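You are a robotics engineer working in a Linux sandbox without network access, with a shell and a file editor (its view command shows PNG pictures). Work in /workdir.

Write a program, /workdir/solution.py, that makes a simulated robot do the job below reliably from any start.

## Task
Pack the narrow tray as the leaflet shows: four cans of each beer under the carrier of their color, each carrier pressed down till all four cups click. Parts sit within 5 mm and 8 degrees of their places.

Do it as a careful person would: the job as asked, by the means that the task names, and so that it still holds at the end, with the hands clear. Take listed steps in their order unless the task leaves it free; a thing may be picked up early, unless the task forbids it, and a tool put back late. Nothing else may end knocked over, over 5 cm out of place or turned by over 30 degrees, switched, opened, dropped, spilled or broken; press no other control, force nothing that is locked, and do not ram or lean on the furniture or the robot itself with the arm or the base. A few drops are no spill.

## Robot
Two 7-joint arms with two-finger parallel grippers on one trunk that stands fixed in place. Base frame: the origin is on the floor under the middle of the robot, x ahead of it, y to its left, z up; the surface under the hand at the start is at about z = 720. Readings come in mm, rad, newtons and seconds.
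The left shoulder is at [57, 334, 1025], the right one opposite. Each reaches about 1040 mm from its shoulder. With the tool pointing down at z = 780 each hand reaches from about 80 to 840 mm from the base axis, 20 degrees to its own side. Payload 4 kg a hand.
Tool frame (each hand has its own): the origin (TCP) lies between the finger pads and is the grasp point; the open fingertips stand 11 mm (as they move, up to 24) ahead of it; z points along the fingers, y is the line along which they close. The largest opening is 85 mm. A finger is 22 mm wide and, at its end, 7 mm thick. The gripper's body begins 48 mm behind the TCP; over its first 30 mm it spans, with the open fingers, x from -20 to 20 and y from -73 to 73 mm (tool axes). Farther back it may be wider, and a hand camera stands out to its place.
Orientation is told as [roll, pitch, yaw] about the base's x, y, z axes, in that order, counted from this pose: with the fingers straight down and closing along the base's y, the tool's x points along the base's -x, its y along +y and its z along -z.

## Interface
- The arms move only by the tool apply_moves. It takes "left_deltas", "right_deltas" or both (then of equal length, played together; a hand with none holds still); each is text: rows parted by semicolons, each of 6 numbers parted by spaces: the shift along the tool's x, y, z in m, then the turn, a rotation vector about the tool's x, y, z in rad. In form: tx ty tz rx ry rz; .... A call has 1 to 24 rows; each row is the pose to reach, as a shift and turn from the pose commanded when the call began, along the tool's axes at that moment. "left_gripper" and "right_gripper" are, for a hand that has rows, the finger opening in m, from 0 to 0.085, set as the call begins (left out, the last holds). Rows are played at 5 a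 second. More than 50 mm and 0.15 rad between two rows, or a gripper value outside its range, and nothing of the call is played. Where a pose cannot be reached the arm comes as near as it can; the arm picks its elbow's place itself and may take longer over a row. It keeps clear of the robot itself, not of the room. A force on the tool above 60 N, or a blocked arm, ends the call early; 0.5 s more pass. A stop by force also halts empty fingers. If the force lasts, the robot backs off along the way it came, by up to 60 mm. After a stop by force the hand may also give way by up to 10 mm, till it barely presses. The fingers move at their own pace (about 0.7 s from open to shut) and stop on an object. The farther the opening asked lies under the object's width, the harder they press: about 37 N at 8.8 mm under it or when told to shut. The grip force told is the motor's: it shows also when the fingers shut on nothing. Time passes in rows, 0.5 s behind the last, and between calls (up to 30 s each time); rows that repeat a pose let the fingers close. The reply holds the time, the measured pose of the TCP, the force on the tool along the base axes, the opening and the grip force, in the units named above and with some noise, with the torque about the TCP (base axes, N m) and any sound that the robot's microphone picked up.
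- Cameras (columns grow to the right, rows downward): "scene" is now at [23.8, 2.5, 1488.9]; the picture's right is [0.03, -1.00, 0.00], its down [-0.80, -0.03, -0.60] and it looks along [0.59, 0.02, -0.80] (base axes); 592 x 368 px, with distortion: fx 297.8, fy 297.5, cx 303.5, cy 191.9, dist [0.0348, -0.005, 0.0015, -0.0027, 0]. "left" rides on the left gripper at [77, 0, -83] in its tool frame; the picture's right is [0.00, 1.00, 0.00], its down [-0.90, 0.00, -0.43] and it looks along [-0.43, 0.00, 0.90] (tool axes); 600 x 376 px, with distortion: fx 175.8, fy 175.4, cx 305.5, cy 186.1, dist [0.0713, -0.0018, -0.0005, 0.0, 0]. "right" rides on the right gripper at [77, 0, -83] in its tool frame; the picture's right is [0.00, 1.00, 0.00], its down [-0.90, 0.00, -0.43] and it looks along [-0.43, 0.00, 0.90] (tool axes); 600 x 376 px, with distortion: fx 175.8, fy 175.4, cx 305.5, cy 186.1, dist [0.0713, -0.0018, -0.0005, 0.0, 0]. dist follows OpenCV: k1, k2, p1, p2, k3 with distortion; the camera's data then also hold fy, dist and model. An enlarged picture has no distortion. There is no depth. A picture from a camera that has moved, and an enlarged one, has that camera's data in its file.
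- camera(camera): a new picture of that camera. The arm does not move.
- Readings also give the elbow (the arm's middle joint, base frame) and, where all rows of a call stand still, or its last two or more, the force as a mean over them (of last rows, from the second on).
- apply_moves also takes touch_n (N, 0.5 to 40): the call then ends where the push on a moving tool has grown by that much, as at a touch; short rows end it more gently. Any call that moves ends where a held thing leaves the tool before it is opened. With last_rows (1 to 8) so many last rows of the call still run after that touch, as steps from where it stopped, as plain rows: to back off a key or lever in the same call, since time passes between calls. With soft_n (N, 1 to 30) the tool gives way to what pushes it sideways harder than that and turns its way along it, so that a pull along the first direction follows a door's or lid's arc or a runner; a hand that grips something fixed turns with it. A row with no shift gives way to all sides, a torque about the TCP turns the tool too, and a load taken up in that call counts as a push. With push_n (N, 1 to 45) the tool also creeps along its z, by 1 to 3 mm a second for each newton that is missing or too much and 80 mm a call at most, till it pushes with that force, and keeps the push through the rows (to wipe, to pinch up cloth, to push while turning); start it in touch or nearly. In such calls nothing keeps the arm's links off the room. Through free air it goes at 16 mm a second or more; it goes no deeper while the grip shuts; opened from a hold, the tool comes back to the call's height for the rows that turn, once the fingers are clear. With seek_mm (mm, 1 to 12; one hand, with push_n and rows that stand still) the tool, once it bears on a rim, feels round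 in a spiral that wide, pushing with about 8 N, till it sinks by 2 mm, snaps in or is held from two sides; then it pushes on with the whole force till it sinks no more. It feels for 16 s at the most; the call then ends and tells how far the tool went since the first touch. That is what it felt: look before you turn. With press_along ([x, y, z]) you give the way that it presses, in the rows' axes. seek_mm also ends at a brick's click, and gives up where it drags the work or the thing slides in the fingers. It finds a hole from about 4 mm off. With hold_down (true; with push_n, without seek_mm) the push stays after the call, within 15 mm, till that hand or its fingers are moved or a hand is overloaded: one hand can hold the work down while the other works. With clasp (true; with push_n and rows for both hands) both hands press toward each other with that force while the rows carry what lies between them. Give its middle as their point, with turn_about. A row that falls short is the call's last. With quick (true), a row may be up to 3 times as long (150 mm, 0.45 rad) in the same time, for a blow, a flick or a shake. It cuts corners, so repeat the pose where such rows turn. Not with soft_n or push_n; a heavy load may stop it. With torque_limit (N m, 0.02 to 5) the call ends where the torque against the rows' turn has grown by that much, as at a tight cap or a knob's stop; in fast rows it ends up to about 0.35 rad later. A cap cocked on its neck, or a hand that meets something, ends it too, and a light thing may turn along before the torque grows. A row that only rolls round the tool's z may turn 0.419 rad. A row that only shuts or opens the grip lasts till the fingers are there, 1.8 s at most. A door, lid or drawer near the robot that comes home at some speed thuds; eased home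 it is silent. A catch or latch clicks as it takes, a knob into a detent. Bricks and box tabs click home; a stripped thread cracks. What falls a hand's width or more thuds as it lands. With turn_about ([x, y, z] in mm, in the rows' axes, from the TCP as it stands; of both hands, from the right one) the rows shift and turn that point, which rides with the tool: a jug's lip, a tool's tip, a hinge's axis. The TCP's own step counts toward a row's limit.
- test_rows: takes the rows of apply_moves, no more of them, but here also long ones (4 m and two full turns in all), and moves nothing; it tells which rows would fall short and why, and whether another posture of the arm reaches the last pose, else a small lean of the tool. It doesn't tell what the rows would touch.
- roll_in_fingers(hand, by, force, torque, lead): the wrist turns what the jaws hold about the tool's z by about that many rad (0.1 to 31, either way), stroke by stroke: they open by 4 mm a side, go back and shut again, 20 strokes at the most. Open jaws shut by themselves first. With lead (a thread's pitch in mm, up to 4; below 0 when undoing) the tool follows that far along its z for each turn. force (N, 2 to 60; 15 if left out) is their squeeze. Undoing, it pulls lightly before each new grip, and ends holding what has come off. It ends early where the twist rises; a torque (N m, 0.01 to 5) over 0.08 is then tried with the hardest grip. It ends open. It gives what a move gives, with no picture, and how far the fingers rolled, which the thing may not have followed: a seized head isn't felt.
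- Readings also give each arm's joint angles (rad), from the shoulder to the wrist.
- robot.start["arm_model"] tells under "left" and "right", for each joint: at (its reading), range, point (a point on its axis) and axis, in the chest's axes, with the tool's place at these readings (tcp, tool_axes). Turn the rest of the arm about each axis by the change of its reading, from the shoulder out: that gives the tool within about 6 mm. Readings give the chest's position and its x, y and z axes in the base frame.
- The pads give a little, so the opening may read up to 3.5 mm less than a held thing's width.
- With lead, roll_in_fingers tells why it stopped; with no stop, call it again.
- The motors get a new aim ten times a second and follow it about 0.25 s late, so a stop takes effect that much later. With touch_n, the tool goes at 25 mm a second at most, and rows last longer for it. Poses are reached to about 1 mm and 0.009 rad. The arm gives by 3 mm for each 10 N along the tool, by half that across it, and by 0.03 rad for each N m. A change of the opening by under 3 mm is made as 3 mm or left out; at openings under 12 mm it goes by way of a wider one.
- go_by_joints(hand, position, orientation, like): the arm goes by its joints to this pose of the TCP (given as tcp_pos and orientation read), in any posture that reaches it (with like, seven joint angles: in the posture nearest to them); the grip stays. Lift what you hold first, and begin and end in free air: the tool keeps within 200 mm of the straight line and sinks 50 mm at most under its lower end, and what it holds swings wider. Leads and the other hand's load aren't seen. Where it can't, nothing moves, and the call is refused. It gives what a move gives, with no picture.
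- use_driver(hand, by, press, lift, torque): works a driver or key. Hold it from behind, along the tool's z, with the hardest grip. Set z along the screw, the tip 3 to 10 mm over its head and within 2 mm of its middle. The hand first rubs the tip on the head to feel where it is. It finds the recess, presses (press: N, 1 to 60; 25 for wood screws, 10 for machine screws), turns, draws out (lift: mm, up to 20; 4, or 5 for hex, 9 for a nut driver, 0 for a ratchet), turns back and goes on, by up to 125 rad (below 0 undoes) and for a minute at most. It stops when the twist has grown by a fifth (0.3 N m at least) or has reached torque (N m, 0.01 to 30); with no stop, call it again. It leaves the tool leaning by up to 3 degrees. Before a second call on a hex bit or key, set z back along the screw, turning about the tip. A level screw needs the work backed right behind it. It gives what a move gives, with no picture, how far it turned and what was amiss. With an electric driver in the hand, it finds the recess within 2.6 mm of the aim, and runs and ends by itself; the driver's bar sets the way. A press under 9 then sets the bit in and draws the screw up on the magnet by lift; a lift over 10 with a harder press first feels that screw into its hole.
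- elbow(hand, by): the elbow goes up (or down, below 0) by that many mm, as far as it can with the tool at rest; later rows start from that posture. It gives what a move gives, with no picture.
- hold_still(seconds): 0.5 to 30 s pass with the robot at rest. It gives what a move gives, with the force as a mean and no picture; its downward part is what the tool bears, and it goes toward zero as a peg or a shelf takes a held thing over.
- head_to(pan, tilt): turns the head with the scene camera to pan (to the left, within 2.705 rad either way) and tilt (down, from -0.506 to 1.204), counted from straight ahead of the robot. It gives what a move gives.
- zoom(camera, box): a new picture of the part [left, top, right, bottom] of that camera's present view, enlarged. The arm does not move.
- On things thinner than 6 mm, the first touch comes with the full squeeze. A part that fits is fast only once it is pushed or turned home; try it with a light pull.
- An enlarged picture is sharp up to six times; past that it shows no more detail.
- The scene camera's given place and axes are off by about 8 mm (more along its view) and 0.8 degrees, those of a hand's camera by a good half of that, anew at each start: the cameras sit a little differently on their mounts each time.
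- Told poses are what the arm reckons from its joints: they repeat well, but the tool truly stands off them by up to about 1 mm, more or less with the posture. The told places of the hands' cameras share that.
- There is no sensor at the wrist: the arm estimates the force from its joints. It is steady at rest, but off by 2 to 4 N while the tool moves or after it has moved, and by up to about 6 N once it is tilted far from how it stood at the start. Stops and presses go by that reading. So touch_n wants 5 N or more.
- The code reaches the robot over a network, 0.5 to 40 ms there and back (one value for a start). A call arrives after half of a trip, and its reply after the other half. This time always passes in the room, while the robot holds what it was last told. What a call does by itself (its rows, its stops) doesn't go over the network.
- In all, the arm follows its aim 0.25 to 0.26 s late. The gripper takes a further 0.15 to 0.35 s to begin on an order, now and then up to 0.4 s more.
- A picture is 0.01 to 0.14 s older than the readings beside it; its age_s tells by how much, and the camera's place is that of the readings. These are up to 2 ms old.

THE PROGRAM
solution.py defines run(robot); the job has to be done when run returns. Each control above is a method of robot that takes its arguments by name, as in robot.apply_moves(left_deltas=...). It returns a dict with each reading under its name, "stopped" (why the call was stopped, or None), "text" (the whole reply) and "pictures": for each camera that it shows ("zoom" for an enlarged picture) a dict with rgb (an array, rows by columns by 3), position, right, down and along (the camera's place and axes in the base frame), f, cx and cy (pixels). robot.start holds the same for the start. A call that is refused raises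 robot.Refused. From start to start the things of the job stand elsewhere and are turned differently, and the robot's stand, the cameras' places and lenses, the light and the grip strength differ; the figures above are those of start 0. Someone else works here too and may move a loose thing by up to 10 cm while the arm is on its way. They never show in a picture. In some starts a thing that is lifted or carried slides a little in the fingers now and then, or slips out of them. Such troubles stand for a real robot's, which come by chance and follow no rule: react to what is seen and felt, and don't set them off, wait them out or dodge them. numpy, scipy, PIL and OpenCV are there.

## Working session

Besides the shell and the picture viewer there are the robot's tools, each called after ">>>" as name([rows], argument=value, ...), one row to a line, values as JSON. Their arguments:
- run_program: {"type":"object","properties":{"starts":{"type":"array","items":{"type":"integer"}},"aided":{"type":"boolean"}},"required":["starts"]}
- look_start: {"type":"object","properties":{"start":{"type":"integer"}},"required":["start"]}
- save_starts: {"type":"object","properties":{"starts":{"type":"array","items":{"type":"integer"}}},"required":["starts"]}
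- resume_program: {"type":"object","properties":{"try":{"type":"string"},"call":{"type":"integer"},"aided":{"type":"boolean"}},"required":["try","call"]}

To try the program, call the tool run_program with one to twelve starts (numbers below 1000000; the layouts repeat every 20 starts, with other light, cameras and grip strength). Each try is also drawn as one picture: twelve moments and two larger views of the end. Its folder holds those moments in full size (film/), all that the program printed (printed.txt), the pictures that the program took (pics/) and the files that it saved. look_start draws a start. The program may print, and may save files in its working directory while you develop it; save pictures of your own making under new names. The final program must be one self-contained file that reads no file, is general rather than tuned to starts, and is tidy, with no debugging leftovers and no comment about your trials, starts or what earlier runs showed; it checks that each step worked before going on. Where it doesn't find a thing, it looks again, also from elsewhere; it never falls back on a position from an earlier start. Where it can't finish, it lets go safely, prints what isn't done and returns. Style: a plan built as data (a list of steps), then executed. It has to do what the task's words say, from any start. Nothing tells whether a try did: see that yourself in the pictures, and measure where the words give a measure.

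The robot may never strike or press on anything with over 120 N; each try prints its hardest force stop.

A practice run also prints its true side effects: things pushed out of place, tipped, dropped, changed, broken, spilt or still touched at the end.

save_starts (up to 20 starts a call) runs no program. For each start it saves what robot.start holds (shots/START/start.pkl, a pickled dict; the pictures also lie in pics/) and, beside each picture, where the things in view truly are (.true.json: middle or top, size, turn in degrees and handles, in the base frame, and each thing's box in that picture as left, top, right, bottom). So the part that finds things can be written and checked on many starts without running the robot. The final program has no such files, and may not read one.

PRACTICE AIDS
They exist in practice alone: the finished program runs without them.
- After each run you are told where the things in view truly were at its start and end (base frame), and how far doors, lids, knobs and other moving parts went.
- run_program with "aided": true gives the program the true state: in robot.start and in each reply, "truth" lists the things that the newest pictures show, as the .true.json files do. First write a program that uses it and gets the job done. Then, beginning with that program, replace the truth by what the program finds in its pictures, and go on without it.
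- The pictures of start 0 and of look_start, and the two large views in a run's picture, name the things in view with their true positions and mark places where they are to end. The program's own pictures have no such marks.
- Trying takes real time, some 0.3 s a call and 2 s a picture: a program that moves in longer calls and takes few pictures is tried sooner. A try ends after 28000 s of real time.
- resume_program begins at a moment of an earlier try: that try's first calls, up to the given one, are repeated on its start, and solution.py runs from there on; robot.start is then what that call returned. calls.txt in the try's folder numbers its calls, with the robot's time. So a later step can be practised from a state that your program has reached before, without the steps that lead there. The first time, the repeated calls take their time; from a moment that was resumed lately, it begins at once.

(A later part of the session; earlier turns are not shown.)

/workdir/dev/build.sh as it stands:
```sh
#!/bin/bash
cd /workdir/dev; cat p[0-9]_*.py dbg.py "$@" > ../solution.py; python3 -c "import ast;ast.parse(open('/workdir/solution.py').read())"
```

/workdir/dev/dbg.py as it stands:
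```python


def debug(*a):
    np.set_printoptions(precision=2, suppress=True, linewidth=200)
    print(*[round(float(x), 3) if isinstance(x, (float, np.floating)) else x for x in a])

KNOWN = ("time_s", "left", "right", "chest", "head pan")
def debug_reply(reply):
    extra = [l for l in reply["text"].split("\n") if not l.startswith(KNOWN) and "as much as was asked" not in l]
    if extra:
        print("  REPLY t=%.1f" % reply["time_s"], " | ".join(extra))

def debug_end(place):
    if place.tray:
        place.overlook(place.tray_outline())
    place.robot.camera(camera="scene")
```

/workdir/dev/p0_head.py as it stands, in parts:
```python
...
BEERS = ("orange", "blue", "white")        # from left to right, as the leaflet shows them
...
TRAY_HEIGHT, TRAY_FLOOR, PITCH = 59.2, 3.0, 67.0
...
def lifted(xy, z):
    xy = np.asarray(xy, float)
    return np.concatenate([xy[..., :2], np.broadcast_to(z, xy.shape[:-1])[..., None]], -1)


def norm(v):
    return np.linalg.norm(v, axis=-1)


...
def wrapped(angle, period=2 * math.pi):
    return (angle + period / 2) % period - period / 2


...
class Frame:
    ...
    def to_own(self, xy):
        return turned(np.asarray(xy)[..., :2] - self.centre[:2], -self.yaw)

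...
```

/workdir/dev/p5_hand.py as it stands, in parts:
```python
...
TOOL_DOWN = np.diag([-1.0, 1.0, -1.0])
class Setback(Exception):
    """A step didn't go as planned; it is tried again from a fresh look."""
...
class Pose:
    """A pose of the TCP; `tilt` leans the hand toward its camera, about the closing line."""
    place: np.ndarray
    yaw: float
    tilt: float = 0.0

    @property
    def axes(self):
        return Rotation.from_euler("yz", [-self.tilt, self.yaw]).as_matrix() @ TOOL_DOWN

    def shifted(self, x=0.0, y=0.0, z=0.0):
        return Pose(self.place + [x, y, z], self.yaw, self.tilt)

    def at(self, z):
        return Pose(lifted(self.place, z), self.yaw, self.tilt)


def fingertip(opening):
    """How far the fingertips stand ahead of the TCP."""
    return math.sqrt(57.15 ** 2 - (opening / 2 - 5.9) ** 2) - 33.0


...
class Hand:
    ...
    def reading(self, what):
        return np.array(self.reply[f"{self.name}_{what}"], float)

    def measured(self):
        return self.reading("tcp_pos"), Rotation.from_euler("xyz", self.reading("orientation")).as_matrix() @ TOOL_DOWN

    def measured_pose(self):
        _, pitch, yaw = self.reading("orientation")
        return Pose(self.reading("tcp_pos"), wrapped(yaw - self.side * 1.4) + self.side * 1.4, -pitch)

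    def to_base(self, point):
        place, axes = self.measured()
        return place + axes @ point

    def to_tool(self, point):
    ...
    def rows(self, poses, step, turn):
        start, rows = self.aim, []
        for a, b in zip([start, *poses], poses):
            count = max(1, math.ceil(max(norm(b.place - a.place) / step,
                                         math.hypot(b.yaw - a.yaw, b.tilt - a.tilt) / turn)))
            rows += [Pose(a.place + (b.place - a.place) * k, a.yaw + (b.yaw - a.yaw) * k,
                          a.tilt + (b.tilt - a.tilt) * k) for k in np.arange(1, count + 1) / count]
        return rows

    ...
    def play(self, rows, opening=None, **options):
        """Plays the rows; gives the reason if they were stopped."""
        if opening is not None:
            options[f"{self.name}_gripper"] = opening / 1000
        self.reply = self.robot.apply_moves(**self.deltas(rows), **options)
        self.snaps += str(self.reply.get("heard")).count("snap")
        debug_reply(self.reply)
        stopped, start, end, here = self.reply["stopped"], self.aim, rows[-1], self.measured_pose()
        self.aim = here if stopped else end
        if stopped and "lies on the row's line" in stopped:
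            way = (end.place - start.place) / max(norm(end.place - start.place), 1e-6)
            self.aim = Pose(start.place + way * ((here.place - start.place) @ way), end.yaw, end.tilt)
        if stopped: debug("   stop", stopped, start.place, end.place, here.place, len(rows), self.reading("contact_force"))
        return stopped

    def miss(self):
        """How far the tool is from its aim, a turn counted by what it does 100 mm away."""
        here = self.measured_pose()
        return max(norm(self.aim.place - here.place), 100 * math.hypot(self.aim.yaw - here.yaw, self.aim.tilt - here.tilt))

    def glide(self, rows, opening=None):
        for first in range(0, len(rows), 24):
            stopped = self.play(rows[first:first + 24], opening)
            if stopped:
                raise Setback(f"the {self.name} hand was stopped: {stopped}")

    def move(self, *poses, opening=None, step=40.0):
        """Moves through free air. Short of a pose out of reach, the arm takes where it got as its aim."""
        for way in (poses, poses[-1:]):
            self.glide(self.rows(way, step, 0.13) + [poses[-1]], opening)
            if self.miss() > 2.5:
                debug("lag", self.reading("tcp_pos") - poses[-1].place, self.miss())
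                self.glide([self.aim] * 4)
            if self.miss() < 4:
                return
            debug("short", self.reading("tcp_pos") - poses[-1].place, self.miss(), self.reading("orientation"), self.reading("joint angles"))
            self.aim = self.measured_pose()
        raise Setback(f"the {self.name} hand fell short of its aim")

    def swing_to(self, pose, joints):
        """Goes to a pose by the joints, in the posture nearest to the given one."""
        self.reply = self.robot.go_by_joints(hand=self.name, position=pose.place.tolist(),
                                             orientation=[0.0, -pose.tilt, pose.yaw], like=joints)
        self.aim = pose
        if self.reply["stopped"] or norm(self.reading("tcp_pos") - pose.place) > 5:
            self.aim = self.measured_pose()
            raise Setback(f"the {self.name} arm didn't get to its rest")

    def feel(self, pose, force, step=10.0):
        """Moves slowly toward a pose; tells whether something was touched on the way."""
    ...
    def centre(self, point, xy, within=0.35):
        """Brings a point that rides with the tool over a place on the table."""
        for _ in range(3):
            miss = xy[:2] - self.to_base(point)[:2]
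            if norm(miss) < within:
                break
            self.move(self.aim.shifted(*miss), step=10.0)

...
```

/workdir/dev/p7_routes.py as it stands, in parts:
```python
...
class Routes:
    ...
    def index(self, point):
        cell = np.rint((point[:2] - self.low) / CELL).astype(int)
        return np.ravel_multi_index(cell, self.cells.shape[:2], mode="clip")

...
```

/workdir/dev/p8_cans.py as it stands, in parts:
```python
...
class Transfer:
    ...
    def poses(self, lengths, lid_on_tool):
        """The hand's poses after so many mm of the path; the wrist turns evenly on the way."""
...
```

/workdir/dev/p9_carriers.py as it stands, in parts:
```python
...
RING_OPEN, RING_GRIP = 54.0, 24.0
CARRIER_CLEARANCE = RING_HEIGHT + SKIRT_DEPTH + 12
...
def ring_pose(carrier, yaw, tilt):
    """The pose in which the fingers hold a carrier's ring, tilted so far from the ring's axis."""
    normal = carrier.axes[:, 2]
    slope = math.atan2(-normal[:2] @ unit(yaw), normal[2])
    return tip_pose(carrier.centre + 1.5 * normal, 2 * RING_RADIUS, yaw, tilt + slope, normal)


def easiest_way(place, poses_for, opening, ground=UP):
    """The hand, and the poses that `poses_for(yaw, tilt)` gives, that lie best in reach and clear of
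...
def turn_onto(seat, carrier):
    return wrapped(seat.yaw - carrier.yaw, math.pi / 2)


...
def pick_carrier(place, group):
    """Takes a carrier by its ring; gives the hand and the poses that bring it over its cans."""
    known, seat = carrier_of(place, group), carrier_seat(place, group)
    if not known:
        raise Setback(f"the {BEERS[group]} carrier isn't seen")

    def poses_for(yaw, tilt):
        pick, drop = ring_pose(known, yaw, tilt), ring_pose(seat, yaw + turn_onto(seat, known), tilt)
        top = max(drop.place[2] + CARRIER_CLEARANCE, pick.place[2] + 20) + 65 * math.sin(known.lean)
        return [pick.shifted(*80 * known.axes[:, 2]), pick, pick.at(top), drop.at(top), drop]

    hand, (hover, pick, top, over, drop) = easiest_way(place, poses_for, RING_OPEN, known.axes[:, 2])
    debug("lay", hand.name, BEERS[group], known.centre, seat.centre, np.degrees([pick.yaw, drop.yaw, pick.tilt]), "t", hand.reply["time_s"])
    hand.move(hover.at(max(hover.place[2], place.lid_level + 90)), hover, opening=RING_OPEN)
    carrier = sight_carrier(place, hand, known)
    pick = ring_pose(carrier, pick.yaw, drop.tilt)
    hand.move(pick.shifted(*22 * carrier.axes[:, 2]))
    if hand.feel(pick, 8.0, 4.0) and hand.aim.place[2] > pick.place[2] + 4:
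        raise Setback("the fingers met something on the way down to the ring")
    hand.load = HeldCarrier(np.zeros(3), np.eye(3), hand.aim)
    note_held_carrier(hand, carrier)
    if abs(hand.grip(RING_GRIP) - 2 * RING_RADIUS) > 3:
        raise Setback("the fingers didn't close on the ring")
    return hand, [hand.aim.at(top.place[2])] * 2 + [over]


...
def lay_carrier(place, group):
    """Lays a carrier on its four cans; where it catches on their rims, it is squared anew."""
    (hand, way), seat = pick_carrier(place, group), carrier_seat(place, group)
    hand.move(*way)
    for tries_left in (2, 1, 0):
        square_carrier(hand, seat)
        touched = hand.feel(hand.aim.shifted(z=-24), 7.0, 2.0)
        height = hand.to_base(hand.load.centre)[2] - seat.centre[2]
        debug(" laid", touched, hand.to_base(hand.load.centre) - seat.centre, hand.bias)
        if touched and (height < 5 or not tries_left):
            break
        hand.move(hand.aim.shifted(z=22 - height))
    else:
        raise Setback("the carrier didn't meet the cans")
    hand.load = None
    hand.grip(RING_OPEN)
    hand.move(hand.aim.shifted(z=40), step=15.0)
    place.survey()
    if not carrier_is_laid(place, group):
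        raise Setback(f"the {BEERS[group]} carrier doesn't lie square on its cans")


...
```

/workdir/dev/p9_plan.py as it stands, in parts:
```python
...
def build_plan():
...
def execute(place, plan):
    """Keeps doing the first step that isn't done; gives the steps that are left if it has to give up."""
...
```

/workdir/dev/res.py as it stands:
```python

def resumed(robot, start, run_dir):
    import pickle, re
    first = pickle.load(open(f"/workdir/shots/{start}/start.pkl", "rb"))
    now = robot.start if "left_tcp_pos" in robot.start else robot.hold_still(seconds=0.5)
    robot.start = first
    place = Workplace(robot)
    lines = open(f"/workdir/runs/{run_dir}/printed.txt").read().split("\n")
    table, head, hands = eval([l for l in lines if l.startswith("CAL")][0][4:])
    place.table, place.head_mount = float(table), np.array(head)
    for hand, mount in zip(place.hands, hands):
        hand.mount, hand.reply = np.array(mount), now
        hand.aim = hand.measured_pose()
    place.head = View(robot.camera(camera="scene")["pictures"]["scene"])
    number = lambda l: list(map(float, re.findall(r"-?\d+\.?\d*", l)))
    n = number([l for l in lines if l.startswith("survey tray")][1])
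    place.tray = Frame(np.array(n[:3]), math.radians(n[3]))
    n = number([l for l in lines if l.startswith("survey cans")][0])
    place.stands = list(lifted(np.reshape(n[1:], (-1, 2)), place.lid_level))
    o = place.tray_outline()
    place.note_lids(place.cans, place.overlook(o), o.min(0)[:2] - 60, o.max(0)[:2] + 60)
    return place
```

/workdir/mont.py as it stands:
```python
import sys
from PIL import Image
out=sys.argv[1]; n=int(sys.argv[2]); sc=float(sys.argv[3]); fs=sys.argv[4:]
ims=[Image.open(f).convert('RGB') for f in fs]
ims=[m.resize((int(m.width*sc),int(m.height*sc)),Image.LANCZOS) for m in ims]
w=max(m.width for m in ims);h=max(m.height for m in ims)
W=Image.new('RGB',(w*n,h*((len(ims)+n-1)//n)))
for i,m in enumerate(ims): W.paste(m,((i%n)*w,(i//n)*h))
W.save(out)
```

```bash
cd /workdir/runs/027_start4; cut -c1-420 printed.txt | head -120
```

```text
survey carriers w[403.6  74.5 752.8] yaw 0.2 lean 0.3 0.92 b[ 406.6 -255.4  748.8] yaw 0.4 lean 0.6 0.86 o[407.3 -90.3 746.6] yaw 0.4 lean 0.7 0.77
survey tray [579.76 -88.94 779.35] 0.168 0.849
  packed o[1. 1.] o[-0.   0.1] o[0.5 0.9] o[ 0.3 -1. ] b[2.2 0.5] b[ 0.2 -0.2] b[0.2 1.2] b[0.7 1. ] w[1.9 2.4] w[1.9 1.6] w[-0.1  2.8] w[ 1.4 -0.9]
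lay left orange [407.31 -90.27 746.6 ] [579.75  45.33 884.25] [0.   0.34 0.49] t 547.3
 sighted [-3.07  0.56  4.26] -0.268 0.137 0.836
 held [-0.37 -0.02 -1.01] 0.013 [0.25 0.2 ] 0.704
   stop stopped in row 11 (left hand): the force on the tool changed by as much as was asked; the commanded pose now lies on the row's line, as far along as the tool got [579.86  45.51 925.1 ] [579.86  45.51 901.1 ] [579.8  45.1 909.2] 12 [-0.8  0.   1.3]
 laid True [ 0.01 -0.41  0.1 ] [0. 0.]
survey carriers w[404.   74.7 751.8] yaw 0.2 lean 0.2 0.93 b[ 406.8 -255.6  748.4] yaw 0.4 lean 0.6 0.84 o[579.1  45.6 884.2] yaw 0.6 lean 0.0 0.87
survey tray [579.81 -88.91 779.35] 0.14 0.793
  packed b[2.2 0.5] b[ 0.3 -0.2] b[0.3 1.2] b[0.8 1. ] w[1.9 2.4] w[1.9 1.6] w[-0.1  2.8] w[ 1.4 -0.9]
press left orange [0. 0.] t 577.3
   stop stopped in row 8 (left hand): the force on the tool changed by as much as was asked; the commanded pose now lies on the row's line, as far along as the tool got [612.8   79.27 922.1 ] [612.8   79.27 902.1 ] [613.   78.9 908.9] 8 [-0.4 -0.4  1.8]
  REPLY t=589.8 heard: snap
   stop stopped in row 15 (left hand): the force on the tool changed by as much as was asked; the commanded pose now lies on the row's line, as far along as the tool got [612.8   79.27 908.9 ] [612.8   79.27 870.9 ] [614.3  79.1 908.5] 24 [-0.1 -0.8  2.9]
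  cup 28.0 [ 0.2  -0.37  0.8 ] [ 1.5  -0.17  0.4 ] 1
   stop stopped in row 8 (left hand): the force on the tool changed by as much as was asked; the commanded pose now lies on the row's line, as far along as the tool got [545.81  78.39 922.1 ] [545.81  78.39 902.1 ] [546.2  77.7 909.5] 8 [-0.7  0.   1.8]
  REPLY t=597.3 heard: snap
   stop stopped in row 13 (left hand): the force on the tool changed by as much as was asked; the commanded pose now lies on the row's line, as far along as the tool got [545.81  78.39 909.5 ] [545.81  78.39 871.5 ] [546.3  77.8 908.1] 24 [-1.2  0.4  4.4]
  cup 28.0 [ 0.39 -0.69  1.4 ] [ 0.49 -0.59  0.  ] 2
   stop stopped in row 8 (left hand): the force on the tool changed by as much as was asked; the commanded pose now lies on the row's line, as far along as the tool got [546.69  11.4  922.1 ] [546.69  11.4  902.1 ] [547.   10.8 909.3] 8 [-0.5  0.4  2.3]
  REPLY t=605.2 heard: snap, snap
   stop stopped in row 15 (left hand): the force on the tool changed by as much as was asked; the commanded pose now lies on the row's line, as far along as the tool got [546.69  11.4  909.3 ] [546.69  11.4  871.3 ] [547.2   9.3 907.9] 24 [-0.1 -1.1  2.3]
  cup 28.0 [ 0.31 -0.6   1.2 ] [ 0.51 -2.1  -0.2 ] 4
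   stop stopped in row 8 (left hand): the force on the tool changed by as much as was asked; the commanded pose now lies on the row's line, as far along as the tool got [613.68  12.28 922.1 ] [613.68  12.28 902.1 ] [614.1  12.4 907.8] 8 [-1.2 -0.3  1.6]
   stop stopped in row 14 (left hand): the force on the tool changed by as much as was asked; the commanded pose now lies on the row's line, as far along as the tool got [613.68  12.28 907.8 ] [613.68  12.28 869.8 ] [614.6  12.  907.8] 24 [-1.7  0.6  3.2]
  cup 28.0 [ 0.42  0.12 -0.3 ] [ 0.92 -0.28 -0.3 ] 4
survey carriers w[404.   74.8 751.8] yaw 0.2 lean 0.2 0.93 b[ 406.6 -255.4  748.7] yaw 0.4 lean 0.6 0.85 o[580.6  43.7 883.1] yaw 0.9 lean 0.1 0.85
survey tray [580.24 -89.28 779.35] 0.079 0.827
  packed b[2.6 0.1] b[ 0.7 -0.5] b[0.7 0.9] b[1.2 0.6] w[2.3 2.1] w[2.2 1.2] w[0.2 2.4] w[ 1.6 -1.2]
lay right blue [ 406.61 -255.38  748.71] [581.01 -88.64 884.25] [ 0.   -0.45  0.39] t 547.3
 sighted [-1.31  0.12  1.68] -0.348 0.308 0.83
lag [-0.01 -0.26 -3.43] 3.438
 held [ 0.06 -1.98 -2.02] 0.374 [-0.25  0.08] 0.744
lag [ 0.06 -0.98 -2.98] 3.14
lag [ 0.12 -0.46 -2.78] 2.823
   stop stopped in row 10 (right hand): the force on the tool changed by as much as was asked; the commanded pose now lies on the row's line, as far along as the tool got [580.98 -87.14 925.38] [580.98 -87.14 901.38] [580.9 -88.3 909.3] 12 [0.8 1.7 1.7]
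 laid True [-0.06 -0.16 -0.08] [0. 0.]
lag [0.8  1.2  2.45] 2.839
survey carriers w[403.6  74.6 752.7] yaw 0.2 lean 0.2 0.92 b[578.7 -88.2 885.7] yaw -0.2 lean 0.1 0.85 o[581.2  43.8 882.5] yaw 0.9 lean 0.1 0.85
survey tray [580.32 -88.97 779.35] -0.023 0.759
  packed w[2. 2.] w[2.  1.4] w[0.2 2.6] w[ 1.6 -1.2]
press right blue [0. 0.] t 653.5
   stop stopped in row 8 (right hand): the force on the tool changed by as much as was asked; the commanded pose now lies on the row's line, as far along as the tool got [615.29 -55.37 922.1 ] [615.29 -55.37 902.1 ] [615.7 -56.3 909.5] 8 [ 0.2 -0.3  1.3]
  REPLY t=666.1 heard: snap
   stop stopped in row 15 (right hand): the force on the tool changed by as much as was asked; the commanded pose now lies on the row's line, as far along as the tool got [615.29 -55.37 909.5 ] [615.29 -55.37 871.5 ] [616.2 -55.4 909.1] 24 [0.7 0.4 2.6]
  cup 28.0 [ 0.41 -0.93  1.4 ] [ 0.91 -0.03  1.  ] 1
   stop stopped in row 8 (right hand): the force on the tool changed by as much as was asked; the commanded pose now lies on the row's line, as far along as the tool got [548.29 -55.05 922.1 ] [548.29 -55.05 902.1 ] [548.4 -55.7 909.6] 8 [ 0.7 -0.2  2. ]
  REPLY t=673.7 heard: snap
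   stop stopped in row 13 (right hand): the force on the tool changed by as much as was asked; the commanded pose now lies on the row's line, as far along as the tool got [548.29 -55.05 909.6 ] [548.29 -55.05 871.6 ] [549.  -55.3 908.7] 24 [ 0.2 -0.2  3.9]
  cup 28.0 [ 0.11 -0.65  1.5 ] [ 0.71 -0.25  0.6 ] 2
   stop stopped in row 8 (right hand): the force on the tool changed by as much as was asked; the commanded pose now lies on the row's line, as far along as the tool got [ 547.98 -122.05  922.1 ] [ 547.98 -122.05  902.1 ] [ 548.4 -122.4  909.5] 8 [0.5 0.9 1.2]
  REPLY t=680.9 heard: snap, snap
   stop stopped in row 12 (right hand): the force on the tool changed by as much as was asked; the commanded pose now lies on the row's line, as far along as the tool got [ 547.98 -122.05  909.5 ] [ 547.98 -122.05  871.5 ] [ 548.7 -122.8  908.4] 24 [0.9 1.2 0.9]
  cup 28.0 [ 0.42 -0.35  1.4 ] [ 0.72 -0.75  0.3 ] 4
   stop stopped in row 8 (right hand): the force on the tool changed by as much as was asked; the commanded pose now lies on the row's line, as far along as the tool got [ 614.98 -122.37  922.1 ] [ 614.98 -122.37  902.1 ] [ 615.4 -123.1  908.3] 8 [1.8 0.1 1.1]
   stop stopped in row 14 (right hand): the force on the tool changed by as much as was asked; the commanded pose now lies on the row's line, as far along as the tool got [ 614.98 -122.37  908.3 ] [ 614.98 -122.37  870.3 ] [ 615.8 -122.9  908.5] 24 [2.  0.4 2.5]
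  cup 28.0 [ 0.42 -0.73  0.2 ] [ 0.82 -0.53  0.4 ] 4
survey carriers w[403.7  74.6 752.4] yaw 0.2 lean 0.3 0.91 b[580.  -87.5 884.7] yaw 0.2 lean 0.2 0.83 o[581.6  44.8 882.5] yaw 0.5 lean 0.1 0.83
survey tray [580.91 -88.73 779.35] -0.003 0.837
  packed w[2.4 1.9] w[2.6 1.7] w[0.7 3.1] w[ 2.1 -0.8]
lay right white [403.69  74.64 752.44] [ 582.2  -221.51  884.25] [ 0.    0.13 -0.  ] t 693.4
 sighted [ 1.35  0.33 -2.08] -0.21 0.308 0.859
 held [-0.11 -1.94 -2.37] 0.326 [-0.39  0.17] 0.694
   stop stopped in row 11 (right hand): the force on the tool changed by as much as was asked; the commanded pose now lies on the row's line, as far along as the tool got [ 583.09 -220.26  925.56] [ 583.09 -220.26  901.56] [ 582.9 -220.5  909. ] 12 [-0.1  1.3  0. ]
 laid True [ 0.    0.44 -0.56] [0. 0.]
survey carriers b[580.3 -87.4 884.3] yaw 0.3 lean 0.2 0.86 w[ 583.1 -220.8  882.7] yaw 0.4 lean 0.2 0.90 o[581.5  44.9 882.7] yaw 0.6 lean 0.1 0.83
survey tray [581.21 -88.99 779.35] 0.091 0.667
  packed 
press right white [0. 0.] t 724.1
   stop stopped in row 8 (right hand): the force on the tool changed by as much as was asked; the commanded pose now lies on the row's line, as far along as the tool got [ 616.59 -187.76  922.1 ] [ 616.59 -187.76  902.1 ] [ 616.8 -188.5  909.7] 8 [1.2 1.  1.9]
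  REPLY t=735.7 heard: snap
   stop stopped in row 14 (right hand): the force on the tool changed by as much as was asked; the commanded pose now lies on the row's line, as far along as the tool got [ 616.59 -187.76  909.7 ] [ 616.59 -187.76  871.7 ] [ 617.6 -187.6  908.9] 24 [0.7 0.5 4. ]
  cup 28.0 [ 0.21 -0.74  1.6 ] [1.01 0.16 0.8 ] 1
   stop stopped in row 7 (right hand): the force on the tool changed by as much as was asked; the commanded pose now lies on the row's line, as far along as the tool got [ 549.59 -188.3   922.1 ] [ 549.59 -188.3   902.1 ] [ 549.3 -189.   909.7] 8 [0.3 0.  1.2]
  REPLY t=742.9 heard: snap
   stop stopped in row 12 (right hand): the force on the tool changed by as much as was asked; the commanded pose now lies on the row's line, as far along as the tool got [ 549.59 -188.3   909.7 ] [ 549.59 -188.3   871.7 ] [ 549.9 -188.4  908.7] 24 [-0.1 -0.2  2.7]
  cup 28.0 [-0.29 -0.7   1.6 ] [ 0.31 -0.1   0.6 ] 2
   stop stopped in row 8 (right hand): the force on the tool changed by as much as was asked; the commanded pose now lies on the row's line, as far along as the tool got [ 550.14 -255.3   922.1 ] [ 550.14 -255.3   902.1 ] [ 550.2 -255.5  909.7] 8 [0.8 2.4 1.8]
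  REPLY t=750.1 heard: snap, snap
   stop stopped in row 12 (right hand): the force on the tool changed by as much as was asked; the commanded pose now lies on the row's line, as far along as the tool got [ 550.14 -255.3   909.7 ] [ 550.14 -255.3   871.7 ] [ 550.6 -256.6  908.2] 24 [1.2 0.9 3.6]
  cup 28.0 [ 0.06 -0.2   1.6 ] [ 0.46 -1.3   0.1 ] 4
   stop stopped in row 8 (right hand): the force on the tool changed by as much as was asked; the commanded pose now lies on the row's line, as far along as the tool got [ 617.13 -254.75  922.1 ] [ 617.13 -254.75  902.1 ] [ 617.2 -255.1  908.6] 8 [1.5 0.3 1.9]
   stop stopped in row 13 (right hand): the force on the tool changed by as much as was asked; the commanded pose now lies on the row's line, as far along as the tool got [ 617.13 -254.75  908.6 ] [ 617.13 -254.75  870.6 ] [ 618.  -255.2  908.4] 24 [ 1.4 -0.5  3.5]
  cup 28.0 [ 0.07 -0.35  0.5 ] [ 0.87 -0.45  0.3 ] 4
survey carriers b[581.  -87.2 883.9] yaw 0.2 lean 0.2 0.83 w[ 584.9 -220.5  881.6] yaw 0.6 lean 0.2 0.86 o[582.4  45.  882. ] yaw 0.7 lean 0.2 0.83
survey tray [581.55 -88.78 779.35] 0.143 0.667
  packed 
[]
```

```bash
cd /workdir/dev; python3 - <<'E'
s=open('p5_hand.py').read()
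s=s.replace('''    tilt: float = 0.0

    @property
    def axes(self):
        return Rotation.from_euler("yz", [-self.tilt, self.yaw]).as_matrix() @ TOOL_DOWN

    def shifted(self, x=0.0, y=0.0, z=0.0):
        return Pose(self.place + [x, y, z], self.yaw, self.tilt)

    def at(self, z):
        return Pose(lifted(self.place, z), self.yaw, self.tilt)
''','''    tilt: float = 0.0
    roll: float = 0.0

    @property
    def angles(self):
        return np.array([self.yaw, self.tilt, self.roll])

    @property
    def axes(self):
        return Rotation.from_euler("xyz", [self.roll, -self.tilt, self.yaw]).as_matrix() @ TOOL_DOWN

    def shifted(self, x=0.0, y=0.0, z=0.0):
        return replace(self, place=self.place + [x, y, z])

    def at(self, z):
        return replace(self, place=lifted(self.place, z))
''')
s=s.replace('''    def measured(self):
        return self.reading("tcp_pos"), Rotation.from_euler("xyz", self.reading("orientation")).as_matrix() @ TOOL_DOWN

    def measured_pose(self):
        _, pitch, yaw = self.reading("orientation")
        return Pose(self.reading("tcp_pos"), wrapped(yaw - self.side * 1.4) + self.side * 1.4, -pitch)
''','''    def measured_pose(self):
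        roll, pitch, yaw = self.reading("orientation")
        return Pose(self.reading("tcp_pos"), wrapped(yaw - self.side * 1.4) + self.side * 1.4, -pitch, roll)

    def measured(self):
        here = self.measured_pose()
        return here.place, here.axes
''')
s=s.replace('''            count = max(1, math.ceil(max(norm(b.place - a.place) / step,
                                         math.hypot(b.yaw - a.yaw, b.tilt - a.tilt) / turn)))
            rows += [Pose(a.place + (b.place - a.place) * k, a.yaw + (b.yaw - a.yaw) * k,
                          a.tilt + (b.tilt - a.tilt) * k) for k in np.arange(1, count + 1) / count]
''','''            count = max(1, math.ceil(max(norm(b.place - a.place) / step, norm(b.angles - a.angles) / turn)))
            rows += [Pose(a.place + (b.place - a.place) * k, *a.angles + (b.angles - a.angles) * k)
                     for k in np.arange(1, count + 1) / count]
''')
s=s.replace("start, rows = self.aim, []\n        for a, b in zip([start, *poses], poses):","rows = []\n        for a, b in zip([self.aim, *poses], poses):")
s=s.replace("self.aim = Pose(start.place + way * ((here.place - start.place) @ way), end.yaw, end.tilt)","self.aim = replace(end, place=start.place + way * ((here.place - start.place) @ way))")
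s=s.replace('''        if stopped: debug("   stop", stopped, start.place, end.place, here.place, len(rows), self.reading("contact_force"))\n''','')
a=s.index("    def miss(self):"); b=s.index("    def glide(")
s=s[:a]+'''    def miss(self):
        """How far the tool is from its aim, a turn counted by what it does 100 mm away."""
        here = self.measured_pose()
        return max(norm(self.aim.place - here.place), 100 * norm(self.aim.angles - here.angles))

'''+s[b:]
a=s.index("    def move(self"); b=s.index("    def swing_to(")
s=s[:a]+'''    def move(self, *poses, opening=None, step=40.0):
        """Moves through free air; what is then still missing is made up from where the tool stands."""
        for way, within in ((poses, 2.2), (poses[-1:], 4.0)):
            self.glide(self.rows(way, step, 0.13) + [poses[-1]], opening)
            if self.miss() > within:
                debug("lag", self.reading("tcp_pos") - poses[-1].place, self.miss())
                self.glide([self.aim] * 4)
            if self.miss() < within:
                return
            debug("short", self.reading("tcp_pos") - poses[-1].place, self.miss(), self.measured_pose().angles - self.aim.angles, self.reading("joint angles"))
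            self.aim = self.measured_pose() if self.miss() > 5 else replace(self.aim, place=self.reading("tcp_pos"))
        raise Setback(f"the {self.name} hand fell short of its aim")

'''+s[b:]
open('p5_hand.py','w').write(s)
s=open('p9_carriers.py').read()
s=s.replace('''    hand.move(pick.shifted(*22 * carrier.axes[:, 2]))
    if hand.feel(pick, 8.0, 4.0) and''','''    hand.move(pick.shifted(*22 * carrier.axes[:, 2]))
    pick = hand.aim.shifted(*pick.place - hand.reading("tcp_pos"))
    if hand.feel(pick, 8.0, 4.0) and''')
open('p9_carriers.py','w').write(s)
E
cat > sab.py <<'E'

DROPS = {}
_pick = pick_carrier
def pick_carrier(place, group):
    hand, way = _pick(place, group)
    if DROPS.get(group):
        share = DROPS[group].pop(0)
        rows = hand.rows(way, 40.0, 0.13) + [way[-1]] * 2
        k = min(max(1, int(share * len(rows))), len(rows) - 1)
        hand.play(rows[:k])
        print("SABOTAGE group", group, "row", k, "of", len(rows), hand.reading("tcp_pos"))
        hand.play(rows[k:k + 3], 50.0)
        hand.play([hand.aim] * 3)
        print("  at", hand.reading("tcp_pos"))
        hand.load = None
        raise Setback("let go on purpose")
    return hand, way
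E
cat > e12.py <<'E'

def run(robot):
    place = resumed(robot, 4, "021_start4")
    place.calibrated = True
    DROPS.update({0: [0.3, 0.8], 1: [0.45], 2: [0.55]})
    print([s.what for s in execute(place, build_plan())])
    debug_end(place)
E
./build.sh res.py sab.py e12.py
```

```text
(no output)
```

>>> resume_program(try="021_start4", call=449)

```text
start 4: the program ran to its end; ended at 802 s after 192 calls; force stops 0; side effects: none; picture: runs/028_start4/film.png
truly, at the start (base frame, mm): 
truly, at the end (base frame, mm): narrow can tray middle [581.0, -89.0, 750.0], turned -90.0 degrees; orange can carrier middle [582.0, 45.0, 883.0], turned -89.0 degrees; blue can carrier middle [582.0, -88.0, 883.0], turned -90.0 degrees; white can carrier middle [377.0, -90.0, 751.0], turned -81.0 degrees; amber ale can middle [615.0, 78.0, 802.0], turned -7.0 degrees; amber ale can middle [548.0, 78.0, 802.0], turned -125.0 degrees; amber ale can middle [549.0, 11.0, 802.0], turned 53.0 degrees; amber ale can middle [616.0, 12.0, 802.0], turned 55.0 degrees; pale ale can middle [615.0, -54.0, 802.0], turned -53.0 degrees; pale ale can middle [548.0, -55.0, 802.0], turned 13.0 degrees; pale ale can middle [549.0, -121.0, 802.0], turned 106.0 degrees; pale ale can middle [615.0, -121.0, 802.0], turned -86.0 degrees; wheat beer can middle [549.0, -188.0, 802.0], turned 163.0 degrees; wheat beer can middle [615.0, -187.0, 802.0], turned 108.0 degrees; wheat beer can middle [548.0, -257.0, 802.0], turned 164.0 degrees; wheat beer can middle [613.0, -253.0, 802.0], turned 47.0 degrees
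urpose
survey carriers w[375.5 -89.6 772.9] yaw 9.0 lean 2.1 0.76 b[580.1 -87.6 884.3] yaw 0.5 lean 0.2 0.83 o[581.1  44.6 882.9] yaw 0.6 lean 0.1 0.81
survey tray [580.55 -89.01 779.35] -0.087 0.759
  packed w[2.4 1.8] w[2.5 1.5] w[0.5 3.1] w[ 2.  -0.8]
lay right white [375.52 -89.61 772.93] [ 582.11 -221.58  884.25] [ 0.   -8.56 -1.95] t 750.7
Setback while trying to lay the white carrier on its cans: the carrier isn't where it was
survey carriers w[375.5 -89.6 773. ] yaw 9.0 lean 2.0 0.73 b[580.1 -87.6 884.3] yaw 0.5 lean 0.2 0.84 o[580.6  44.6 883.5] yaw 0.6 lean 0.1 0.83
survey tray [580.55 -89.01 779.35] -0.084 0.803
  packed w[2.4 1.8] w[2.5 1.5] w[0.5 3.1] w[ 2.  -0.8]
lay right white [375.54 -89.65 772.96] [ 582.11 -221.58  884.25] [ 0.   -8.6  -1.84] t 760.4
Setback while trying to lay the white carrier on its cans: the carrier isn't where it was
survey carriers w[375.3 -89.5 773.6] yaw 9.0 lean 2.3 0.73 b[580.2 -87.5 884.2] yaw 0.5 lean 0.2 0.86 o[580.6  44.7 883.5] yaw 0.6 lean 0.0 0.83
survey tray [580.56 -89.01 779.35] -0.091 0.793
  packed w[2.4 1.8] w[2.5 1.5] w[0.5 3.1] w[ 2.  -0.8]
lay right white [375.3  -89.51 773.56] [ 582.11 -221.58  884.25] [ 0.   -8.58 -2.12] t 770.0
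Setback while trying to lay the white carrier on its cans: the carrier isn't where it was
survey carriers w[375.4 -89.6 773.1] yaw 9.0 lean 2.0 0.74 b[580.2 -87.6 884.3] yaw 0.5 lean 0.2 0.84 o[580.9  44.6 883.2] yaw 0.6 lean 0.0 0.83
survey tray [580.55 -89.01 779.35] -0.088 0.803
  packed w[2.4 1.8] w[2.5 1.5] w[0.5 3.1] w[ 2.  -0.8]
lay right white [375.37 -89.64 773.09] [ 582.11 -221.58  884.25] [ 0.   -8.59 -1.9 ] t 779.9
Setback while trying to lay the white carrier on its cans: the carrier isn't where it was
survey carriers w[375.7 -89.7 772.4] yaw 9.0 lean 1.8 0.77 b[580.  -87.6 884.4] yaw 0.5 lean 0.2 0.85 o[580.3  44.6 883.8] yaw 0.7 lean 0.1 0.82
survey tray [580.56 -89.01 779.35] -0.089 0.783
  packed w[2.4 1.8] w[2.5 1.5] w[0.5 3.1] w[ 2.  -0.8]
lay right white [375.68 -89.71 772.41] [ 582.11 -221.58  884.25] [ 0.   -8.58 -1.72] t 789.9
Setback while trying to lay the white carrier on its cans: the carrier isn't where it was
survey carriers w[375.5 -89.7 772.8] yaw 9.0 lean 2.0 0.74 b[580.2 -87.6 884.3] yaw 0.4 lean 0.2 0.85 o[581.2  44.6 882.9] yaw 0.6 lean 0.1 0.83
survey tray [580.55 -89.01 779.35] -0.087 0.793
  packed w[2.4 1.8] w[2.5 1.5] w[0.5 3.1] w[ 2.  -0.8]
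['lay the white carrier on its cans', 'press the white carrier till its four cups click']
```

```bash
cd /workdir/runs/028_start4; grep -v "packed\|  cup\|snap" printed.txt | cut -c1-260 | head -120
```

```text
survey carriers w[403.6  74.5 752.8] yaw 0.2 lean 0.3 0.92 b[ 406.6 -255.4  748.8] yaw 0.4 lean 0.6 0.86 o[407.3 -90.3 746.6] yaw 0.4 lean 0.7 0.77
survey tray [579.76 -88.94 779.35] 0.167 0.851
lay left orange [407.32 -90.28 746.58] [579.75  45.34 884.25] [0.   0.34 0.49] t 547.3
 sighted [-3.12  0.58  4.48] -0.285 0.184 0.836
SABOTAGE group 0 row 4 of 14 [404.8 -89.9 910.3]
  REPLY t=561.6 heard: thud
  at [433.6 -66.9 943.4]
Setback while trying to lay the orange carrier on its cans: let go on purpose
survey carriers w[404.1  74.7 751.7] yaw 0.2 lean 0.2 0.93 b[ 406.9 -255.6  748.3] yaw 0.4 lean 0.6 0.85 o[407.6 -93.8 746.6] yaw 1.1 lean 0.7 0.77
survey tray [579.71 -88.9  779.35] 0.175 0.847
lay left orange [407.62 -93.83 746.61] [579.74  45.34 884.25] [ 0.   -0.37  0.4 ] t 566.1
 sighted [-3.19  0.24  4.4 ] -0.275 0.143 0.851
SABOTAGE group 0 row 11 of 14 [550.7  22.4 942.9]
  at [579.9  45.  943.2]
Setback while trying to lay the orange carrier on its cans: let go on purpose
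survey carriers w[404.   74.7 751.9] yaw 0.2 lean 0.2 0.93 b[ 406.7 -255.5  748.6] yaw 0.4 lean 0.6 0.84 o[578.7  50.  895.1] yaw 1.1 lean 0.3 0.81
survey tray [579.76 -88.91 779.35] 0.139 0.811
lay left orange [578.7   49.96 895.13] [579.74  45.34 884.25] [ 0.   -0.31 -0.1 ] t 584.7
 sighted [ 3.91  0.07 -3.78] -0.025 0.137 0.784
 held [ 0.59  0.27 -1.19] -0.152 [-0.05  0.22] 0.732
 laid True [ 0.04 -0.45  0.01] [0. 0.]
survey carriers w[404.   74.7 751.9] yaw 0.2 lean 0.2 0.94 b[ 406.6 -255.5  748.8] yaw 0.4 lean 0.6 0.85 o[579.   45.5 884.3] yaw 0.7 lean 0.1 0.85
survey tray [579.79 -88.91 779.35] 0.141 0.796
press left orange [0. 0.] t 610.4
survey carriers w[404.   74.7 751.7] yaw 0.2 lean 0.2 0.93 b[ 406.6 -255.5  748.6] yaw 0.3 lean 0.6 0.85 o[580.7  43.6 882.8] yaw 0.9 lean 0.1 0.85
survey tray [580.17 -89.25 779.35] 0.09 0.824
lay right blue [ 406.64 -255.51  748.61] [580.9  -88.61 884.25] [ 0.   -0.41  0.43] t 547.3
 sighted [-1.34  0.2   1.54] -0.311 0.358 0.82
SABOTAGE group 1 row 6 of 15 [ 405.6 -255.3  943.2]
  REPLY t=663.0 heard: thud
  at [ 481.1 -183.9  942.9]
Setback while trying to lay the blue carrier on its cans: let go on purpose
survey carriers w[403.8  74.7 752. ] yaw 0.2 lean 0.2 0.92 b[ 433.7 -220.1  748. ] yaw 0.3 lean 0.6 0.87 o[580.7  43.8 882.9] yaw 0.8 lean 0.0 0.86
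survey tray [579.79 -88.92 779.35] 0.14 0.805
lay right blue [ 433.74 -220.13  748.04] [580.91 -88.6  884.25] [ 0.   -0.38  0.55] t 666.5
 sighted [-1.8   0.07  2.35] -0.446 0.519 0.823
 held [ 0.02  0.26 -0.36] 0.16 [0.09 0.08] 0.751
 laid True [-0.2   0.27 -0.12] [0. 0.]
survey carriers w[403.7  74.7 752.3] yaw 0.2 lean 0.3 0.91 b[578.6 -88.3 885.7] yaw -0.2 lean 0.2 0.83 o[580.7  43.8 883. ] yaw 0.7 lean 0.1 0.84
survey tray [580.24 -88.99 779.35] 0.015 0.739
press right blue [0. 0.] t 693.0
survey carriers w[403.7  74.6 752.3] yaw 0.2 lean 0.3 0.91 b[580.2 -87.6 884.2] yaw 0.5 lean 0.1 0.85 o[581.   44.6 883.1] yaw 0.6 lean 0.1 0.82
survey tray [580.79 -88.79 779.35] 0.028 0.798
lay right white [403.74  74.64 752.33] [ 582.11 -221.58  884.25] [ 0.    0.17 -0.06] t 732.6
 sighted [ 1.22  0.13 -1.73] -0.248 0.337 0.854
SABOTAGE group 2 row 9 of 17 [464.  -23.5 942.6]
  at [ 523.4 -122.2  942.2]
Setback while trying to lay the white carrier on its cans: let go on purpose
survey carriers w[375.5 -89.6 772.9] yaw 9.0 lean 2.1 0.76 b[580.1 -87.6 884.3] yaw 0.5 lean 0.2 0.83 o[581.1  44.6 882.9] yaw 0.6 lean 0.1 0.81
survey tray [580.55 -89.01 779.35] -0.087 0.759
lay right white [375.52 -89.61 772.93] [ 582.11 -221.58  884.25] [ 0.   -8.56 -1.95] t 750.7
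Setback while trying to lay the white carrier on its cans: the carrier isn't where it was
survey carriers w[375.5 -89.6 773. ] yaw 9.0 lean 2.0 0.73 b[580.1 -87.6 884.3] yaw 0.5 lean 0.2 0.84 o[580.6  44.6 883.5] yaw 0.6 lean 0.1 0.83
survey tray [580.55 -89.01 779.35] -0.084 0.803
lay right white [375.54 -89.65 772.96] [ 582.11 -221.58  884.25] [ 0.   -8.6  -1.84] t 760.4
Setback while trying to lay the white carrier on its cans: the carrier isn't where it was
survey carriers w[375.3 -89.5 773.6] yaw 9.0 lean 2.3 0.73 b[580.2 -87.5 884.2] yaw 0.5 lean 0.2 0.86 o[580.6  44.7 883.5] yaw 0.6 lean 0.0 0.83
survey tray [580.56 -89.01 779.35] -0.091 0.793
lay right white [375.3  -89.51 773.56] [ 582.11 -221.58  884.25] [ 0.   -8.58 -2.12] t 770.0
Setback while trying to lay the white carrier on its cans: the carrier isn't where it was
survey carriers w[375.4 -89.6 773.1] yaw 9.0 lean 2.0 0.74 b[580.2 -87.6 884.3] yaw 0.5 lean 0.2 0.84 o[580.9  44.6 883.2] yaw 0.6 lean 0.0 0.83
survey tray [580.55 -89.01 779.35] -0.088 0.803
lay right white [375.37 -89.64 773.09] [ 582.11 -221.58  884.25] [ 0.   -8.59 -1.9 ] t 779.9
Setback while trying to lay the white carrier on its cans: the carrier isn't where it was
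survey carriers w[375.7 -89.7 772.4] yaw 9.0 lean 1.8 0.77 b[580.  -87.6 884.4] yaw 0.5 lean 0.2 0.85 o[580.3  44.6 883.8] yaw 0.7 lean 0.1 0.82
survey tray [580.56 -89.01 779.35] -0.089 0.783
lay right white [375.68 -89.71 772.41] [ 582.11 -221.58  884.25] [ 0.   -8.58 -1.72] t 789.9
Setback while trying to lay the white carrier on its cans: the carrier isn't where it was
survey carriers w[375.5 -89.7 772.8] yaw 9.0 lean 2.0 0.74 b[580.2 -87.6 884.3] yaw 0.4 lean 0.2 0.85 o[581.2  44.6 882.9] yaw 0.6 lean 0.1 0.83
survey tray [580.55 -89.01 779.35] -0.087 0.793
['lay the white carrier on its cans', 'press the white carrier till its four cups click']
```

```bash
cd /workdir/runs/028_start4; ls pics/*.png | tail -6;  python3 /workdir/mont.py /tmp/m.png 2 1.0 $(ls pics/*.png | tail -6)
```

```text
pics/685_zoom.png
pics/689_zoom.png
pics/690_zoom.png
pics/691_zoom.png
pics/692_zoom.png
pics/693_scene.png
```

View /tmp/m.png

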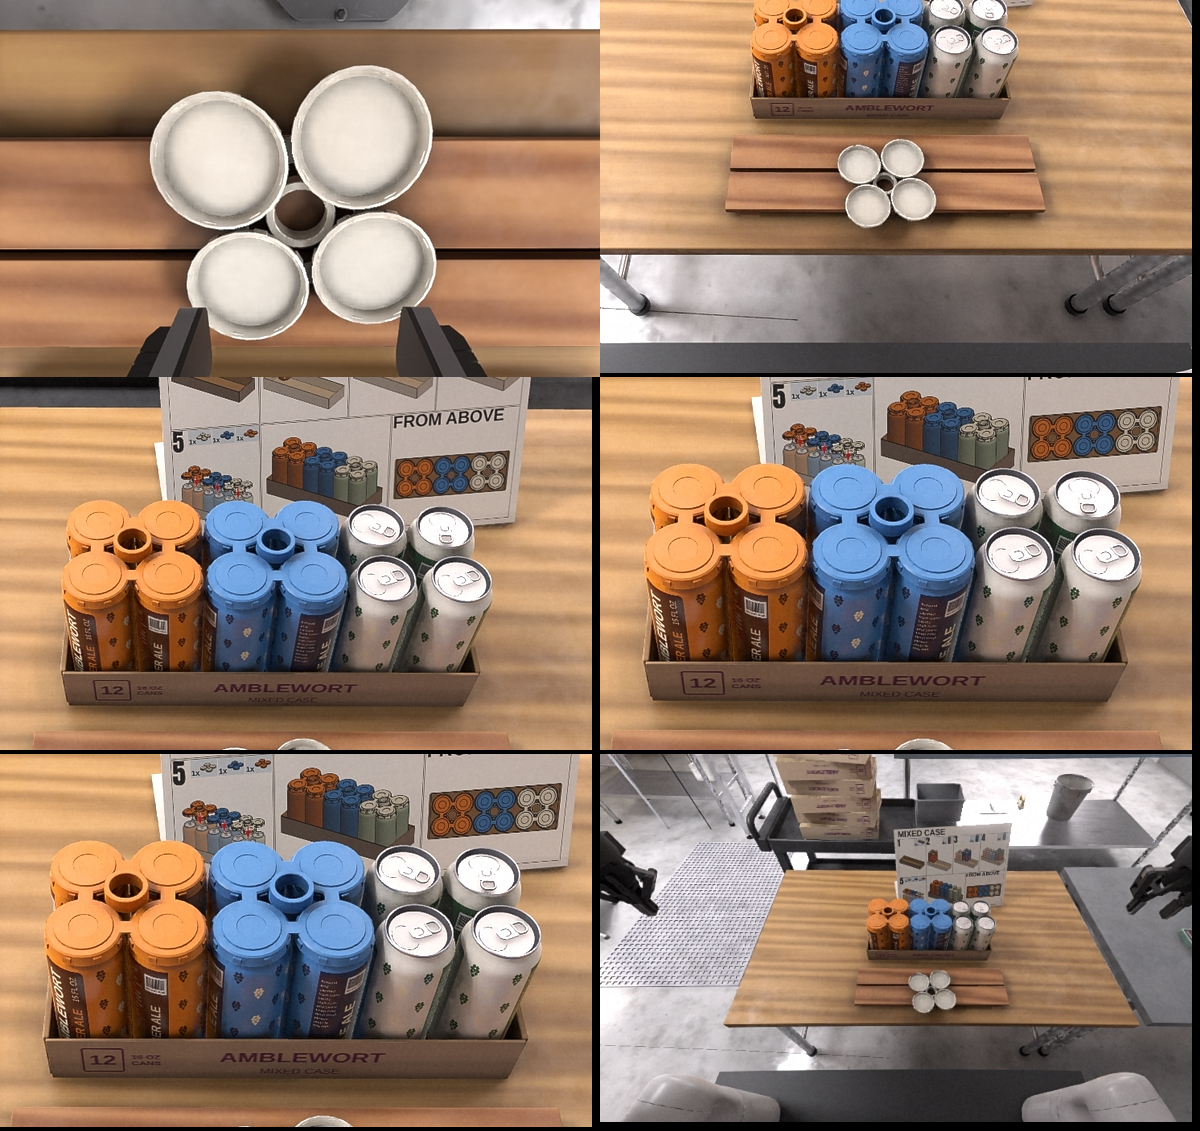

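```bash
cd /workdir/dev; python3 - <<'E'
s=open('p9_carriers.py').read()
s=s.replace('''    def poses_for(yaw, tilt):
        pick, drop = ring_pose(known, yaw, tilt), ring_pose(seat, yaw + turn_onto(seat, known), tilt)
        top = max(drop.place[2] + CARRIER_CLEARANCE, pick.place[2] + 20) + 65 * math.sin(known.lean)
        return [pick.shifted(*80 * known.axes[:, 2]), pick, pick.at(top), drop.at(top), drop]

    hand, (hover, pick, top, over, drop) = easiest_way(place, poses_for, RING_OPEN, known.axes[:, 2])
''','''    crossing = np.clip(place.tray.to_own(known.centre), -2 * PITCH, 2 * PITCH) * (0, 1)

    def poses_for(yaw, tilt):
        pick, drop = ring_pose(known, yaw, tilt), ring_pose(seat, yaw + turn_onto(seat, known), tilt)
        top = max(drop.place[2] + CARRIER_CLEARANCE, pick.place[2] + 20) + 65 * math.sin(known.lean)
        over = drop.at(top)
        return [pick.shifted(*80 * known.axes[:, 2]), pick, pick.at(top),
                over.shifted(*place.tray.to_base(crossing) - seat.centre[:2]), over, drop]

    hand, (hover, pick, top, *onward, drop) = easiest_way(place, poses_for, RING_OPEN, known.axes[:, 2])
''').replace('''        raise Setback(f"the {BEERS[group]} carrier isn't seen")

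    crossing''','''        raise Setback(f"the {BEERS[group]} carrier isn't seen")
    crossing''').replace("return hand, [hand.aim.at(top.place[2])] * 2 + [over]","return hand, [hand.aim.at(top.place[2])] * 2 + onward").replace("    hand.move(*way)\n","    hand.move(*way, step=48.0)\n")
s=s.replace('''gives the hand and the poses that bring it over its cans."""''','''gives the hand and the poses that bring it over its cans. They cross
    the pack's edge by the shortest way, since a carrier that slips there would tumble."""''')
open('p9_carriers.py','w').write(s)
E
./build.sh
```

```text
(no output)
```

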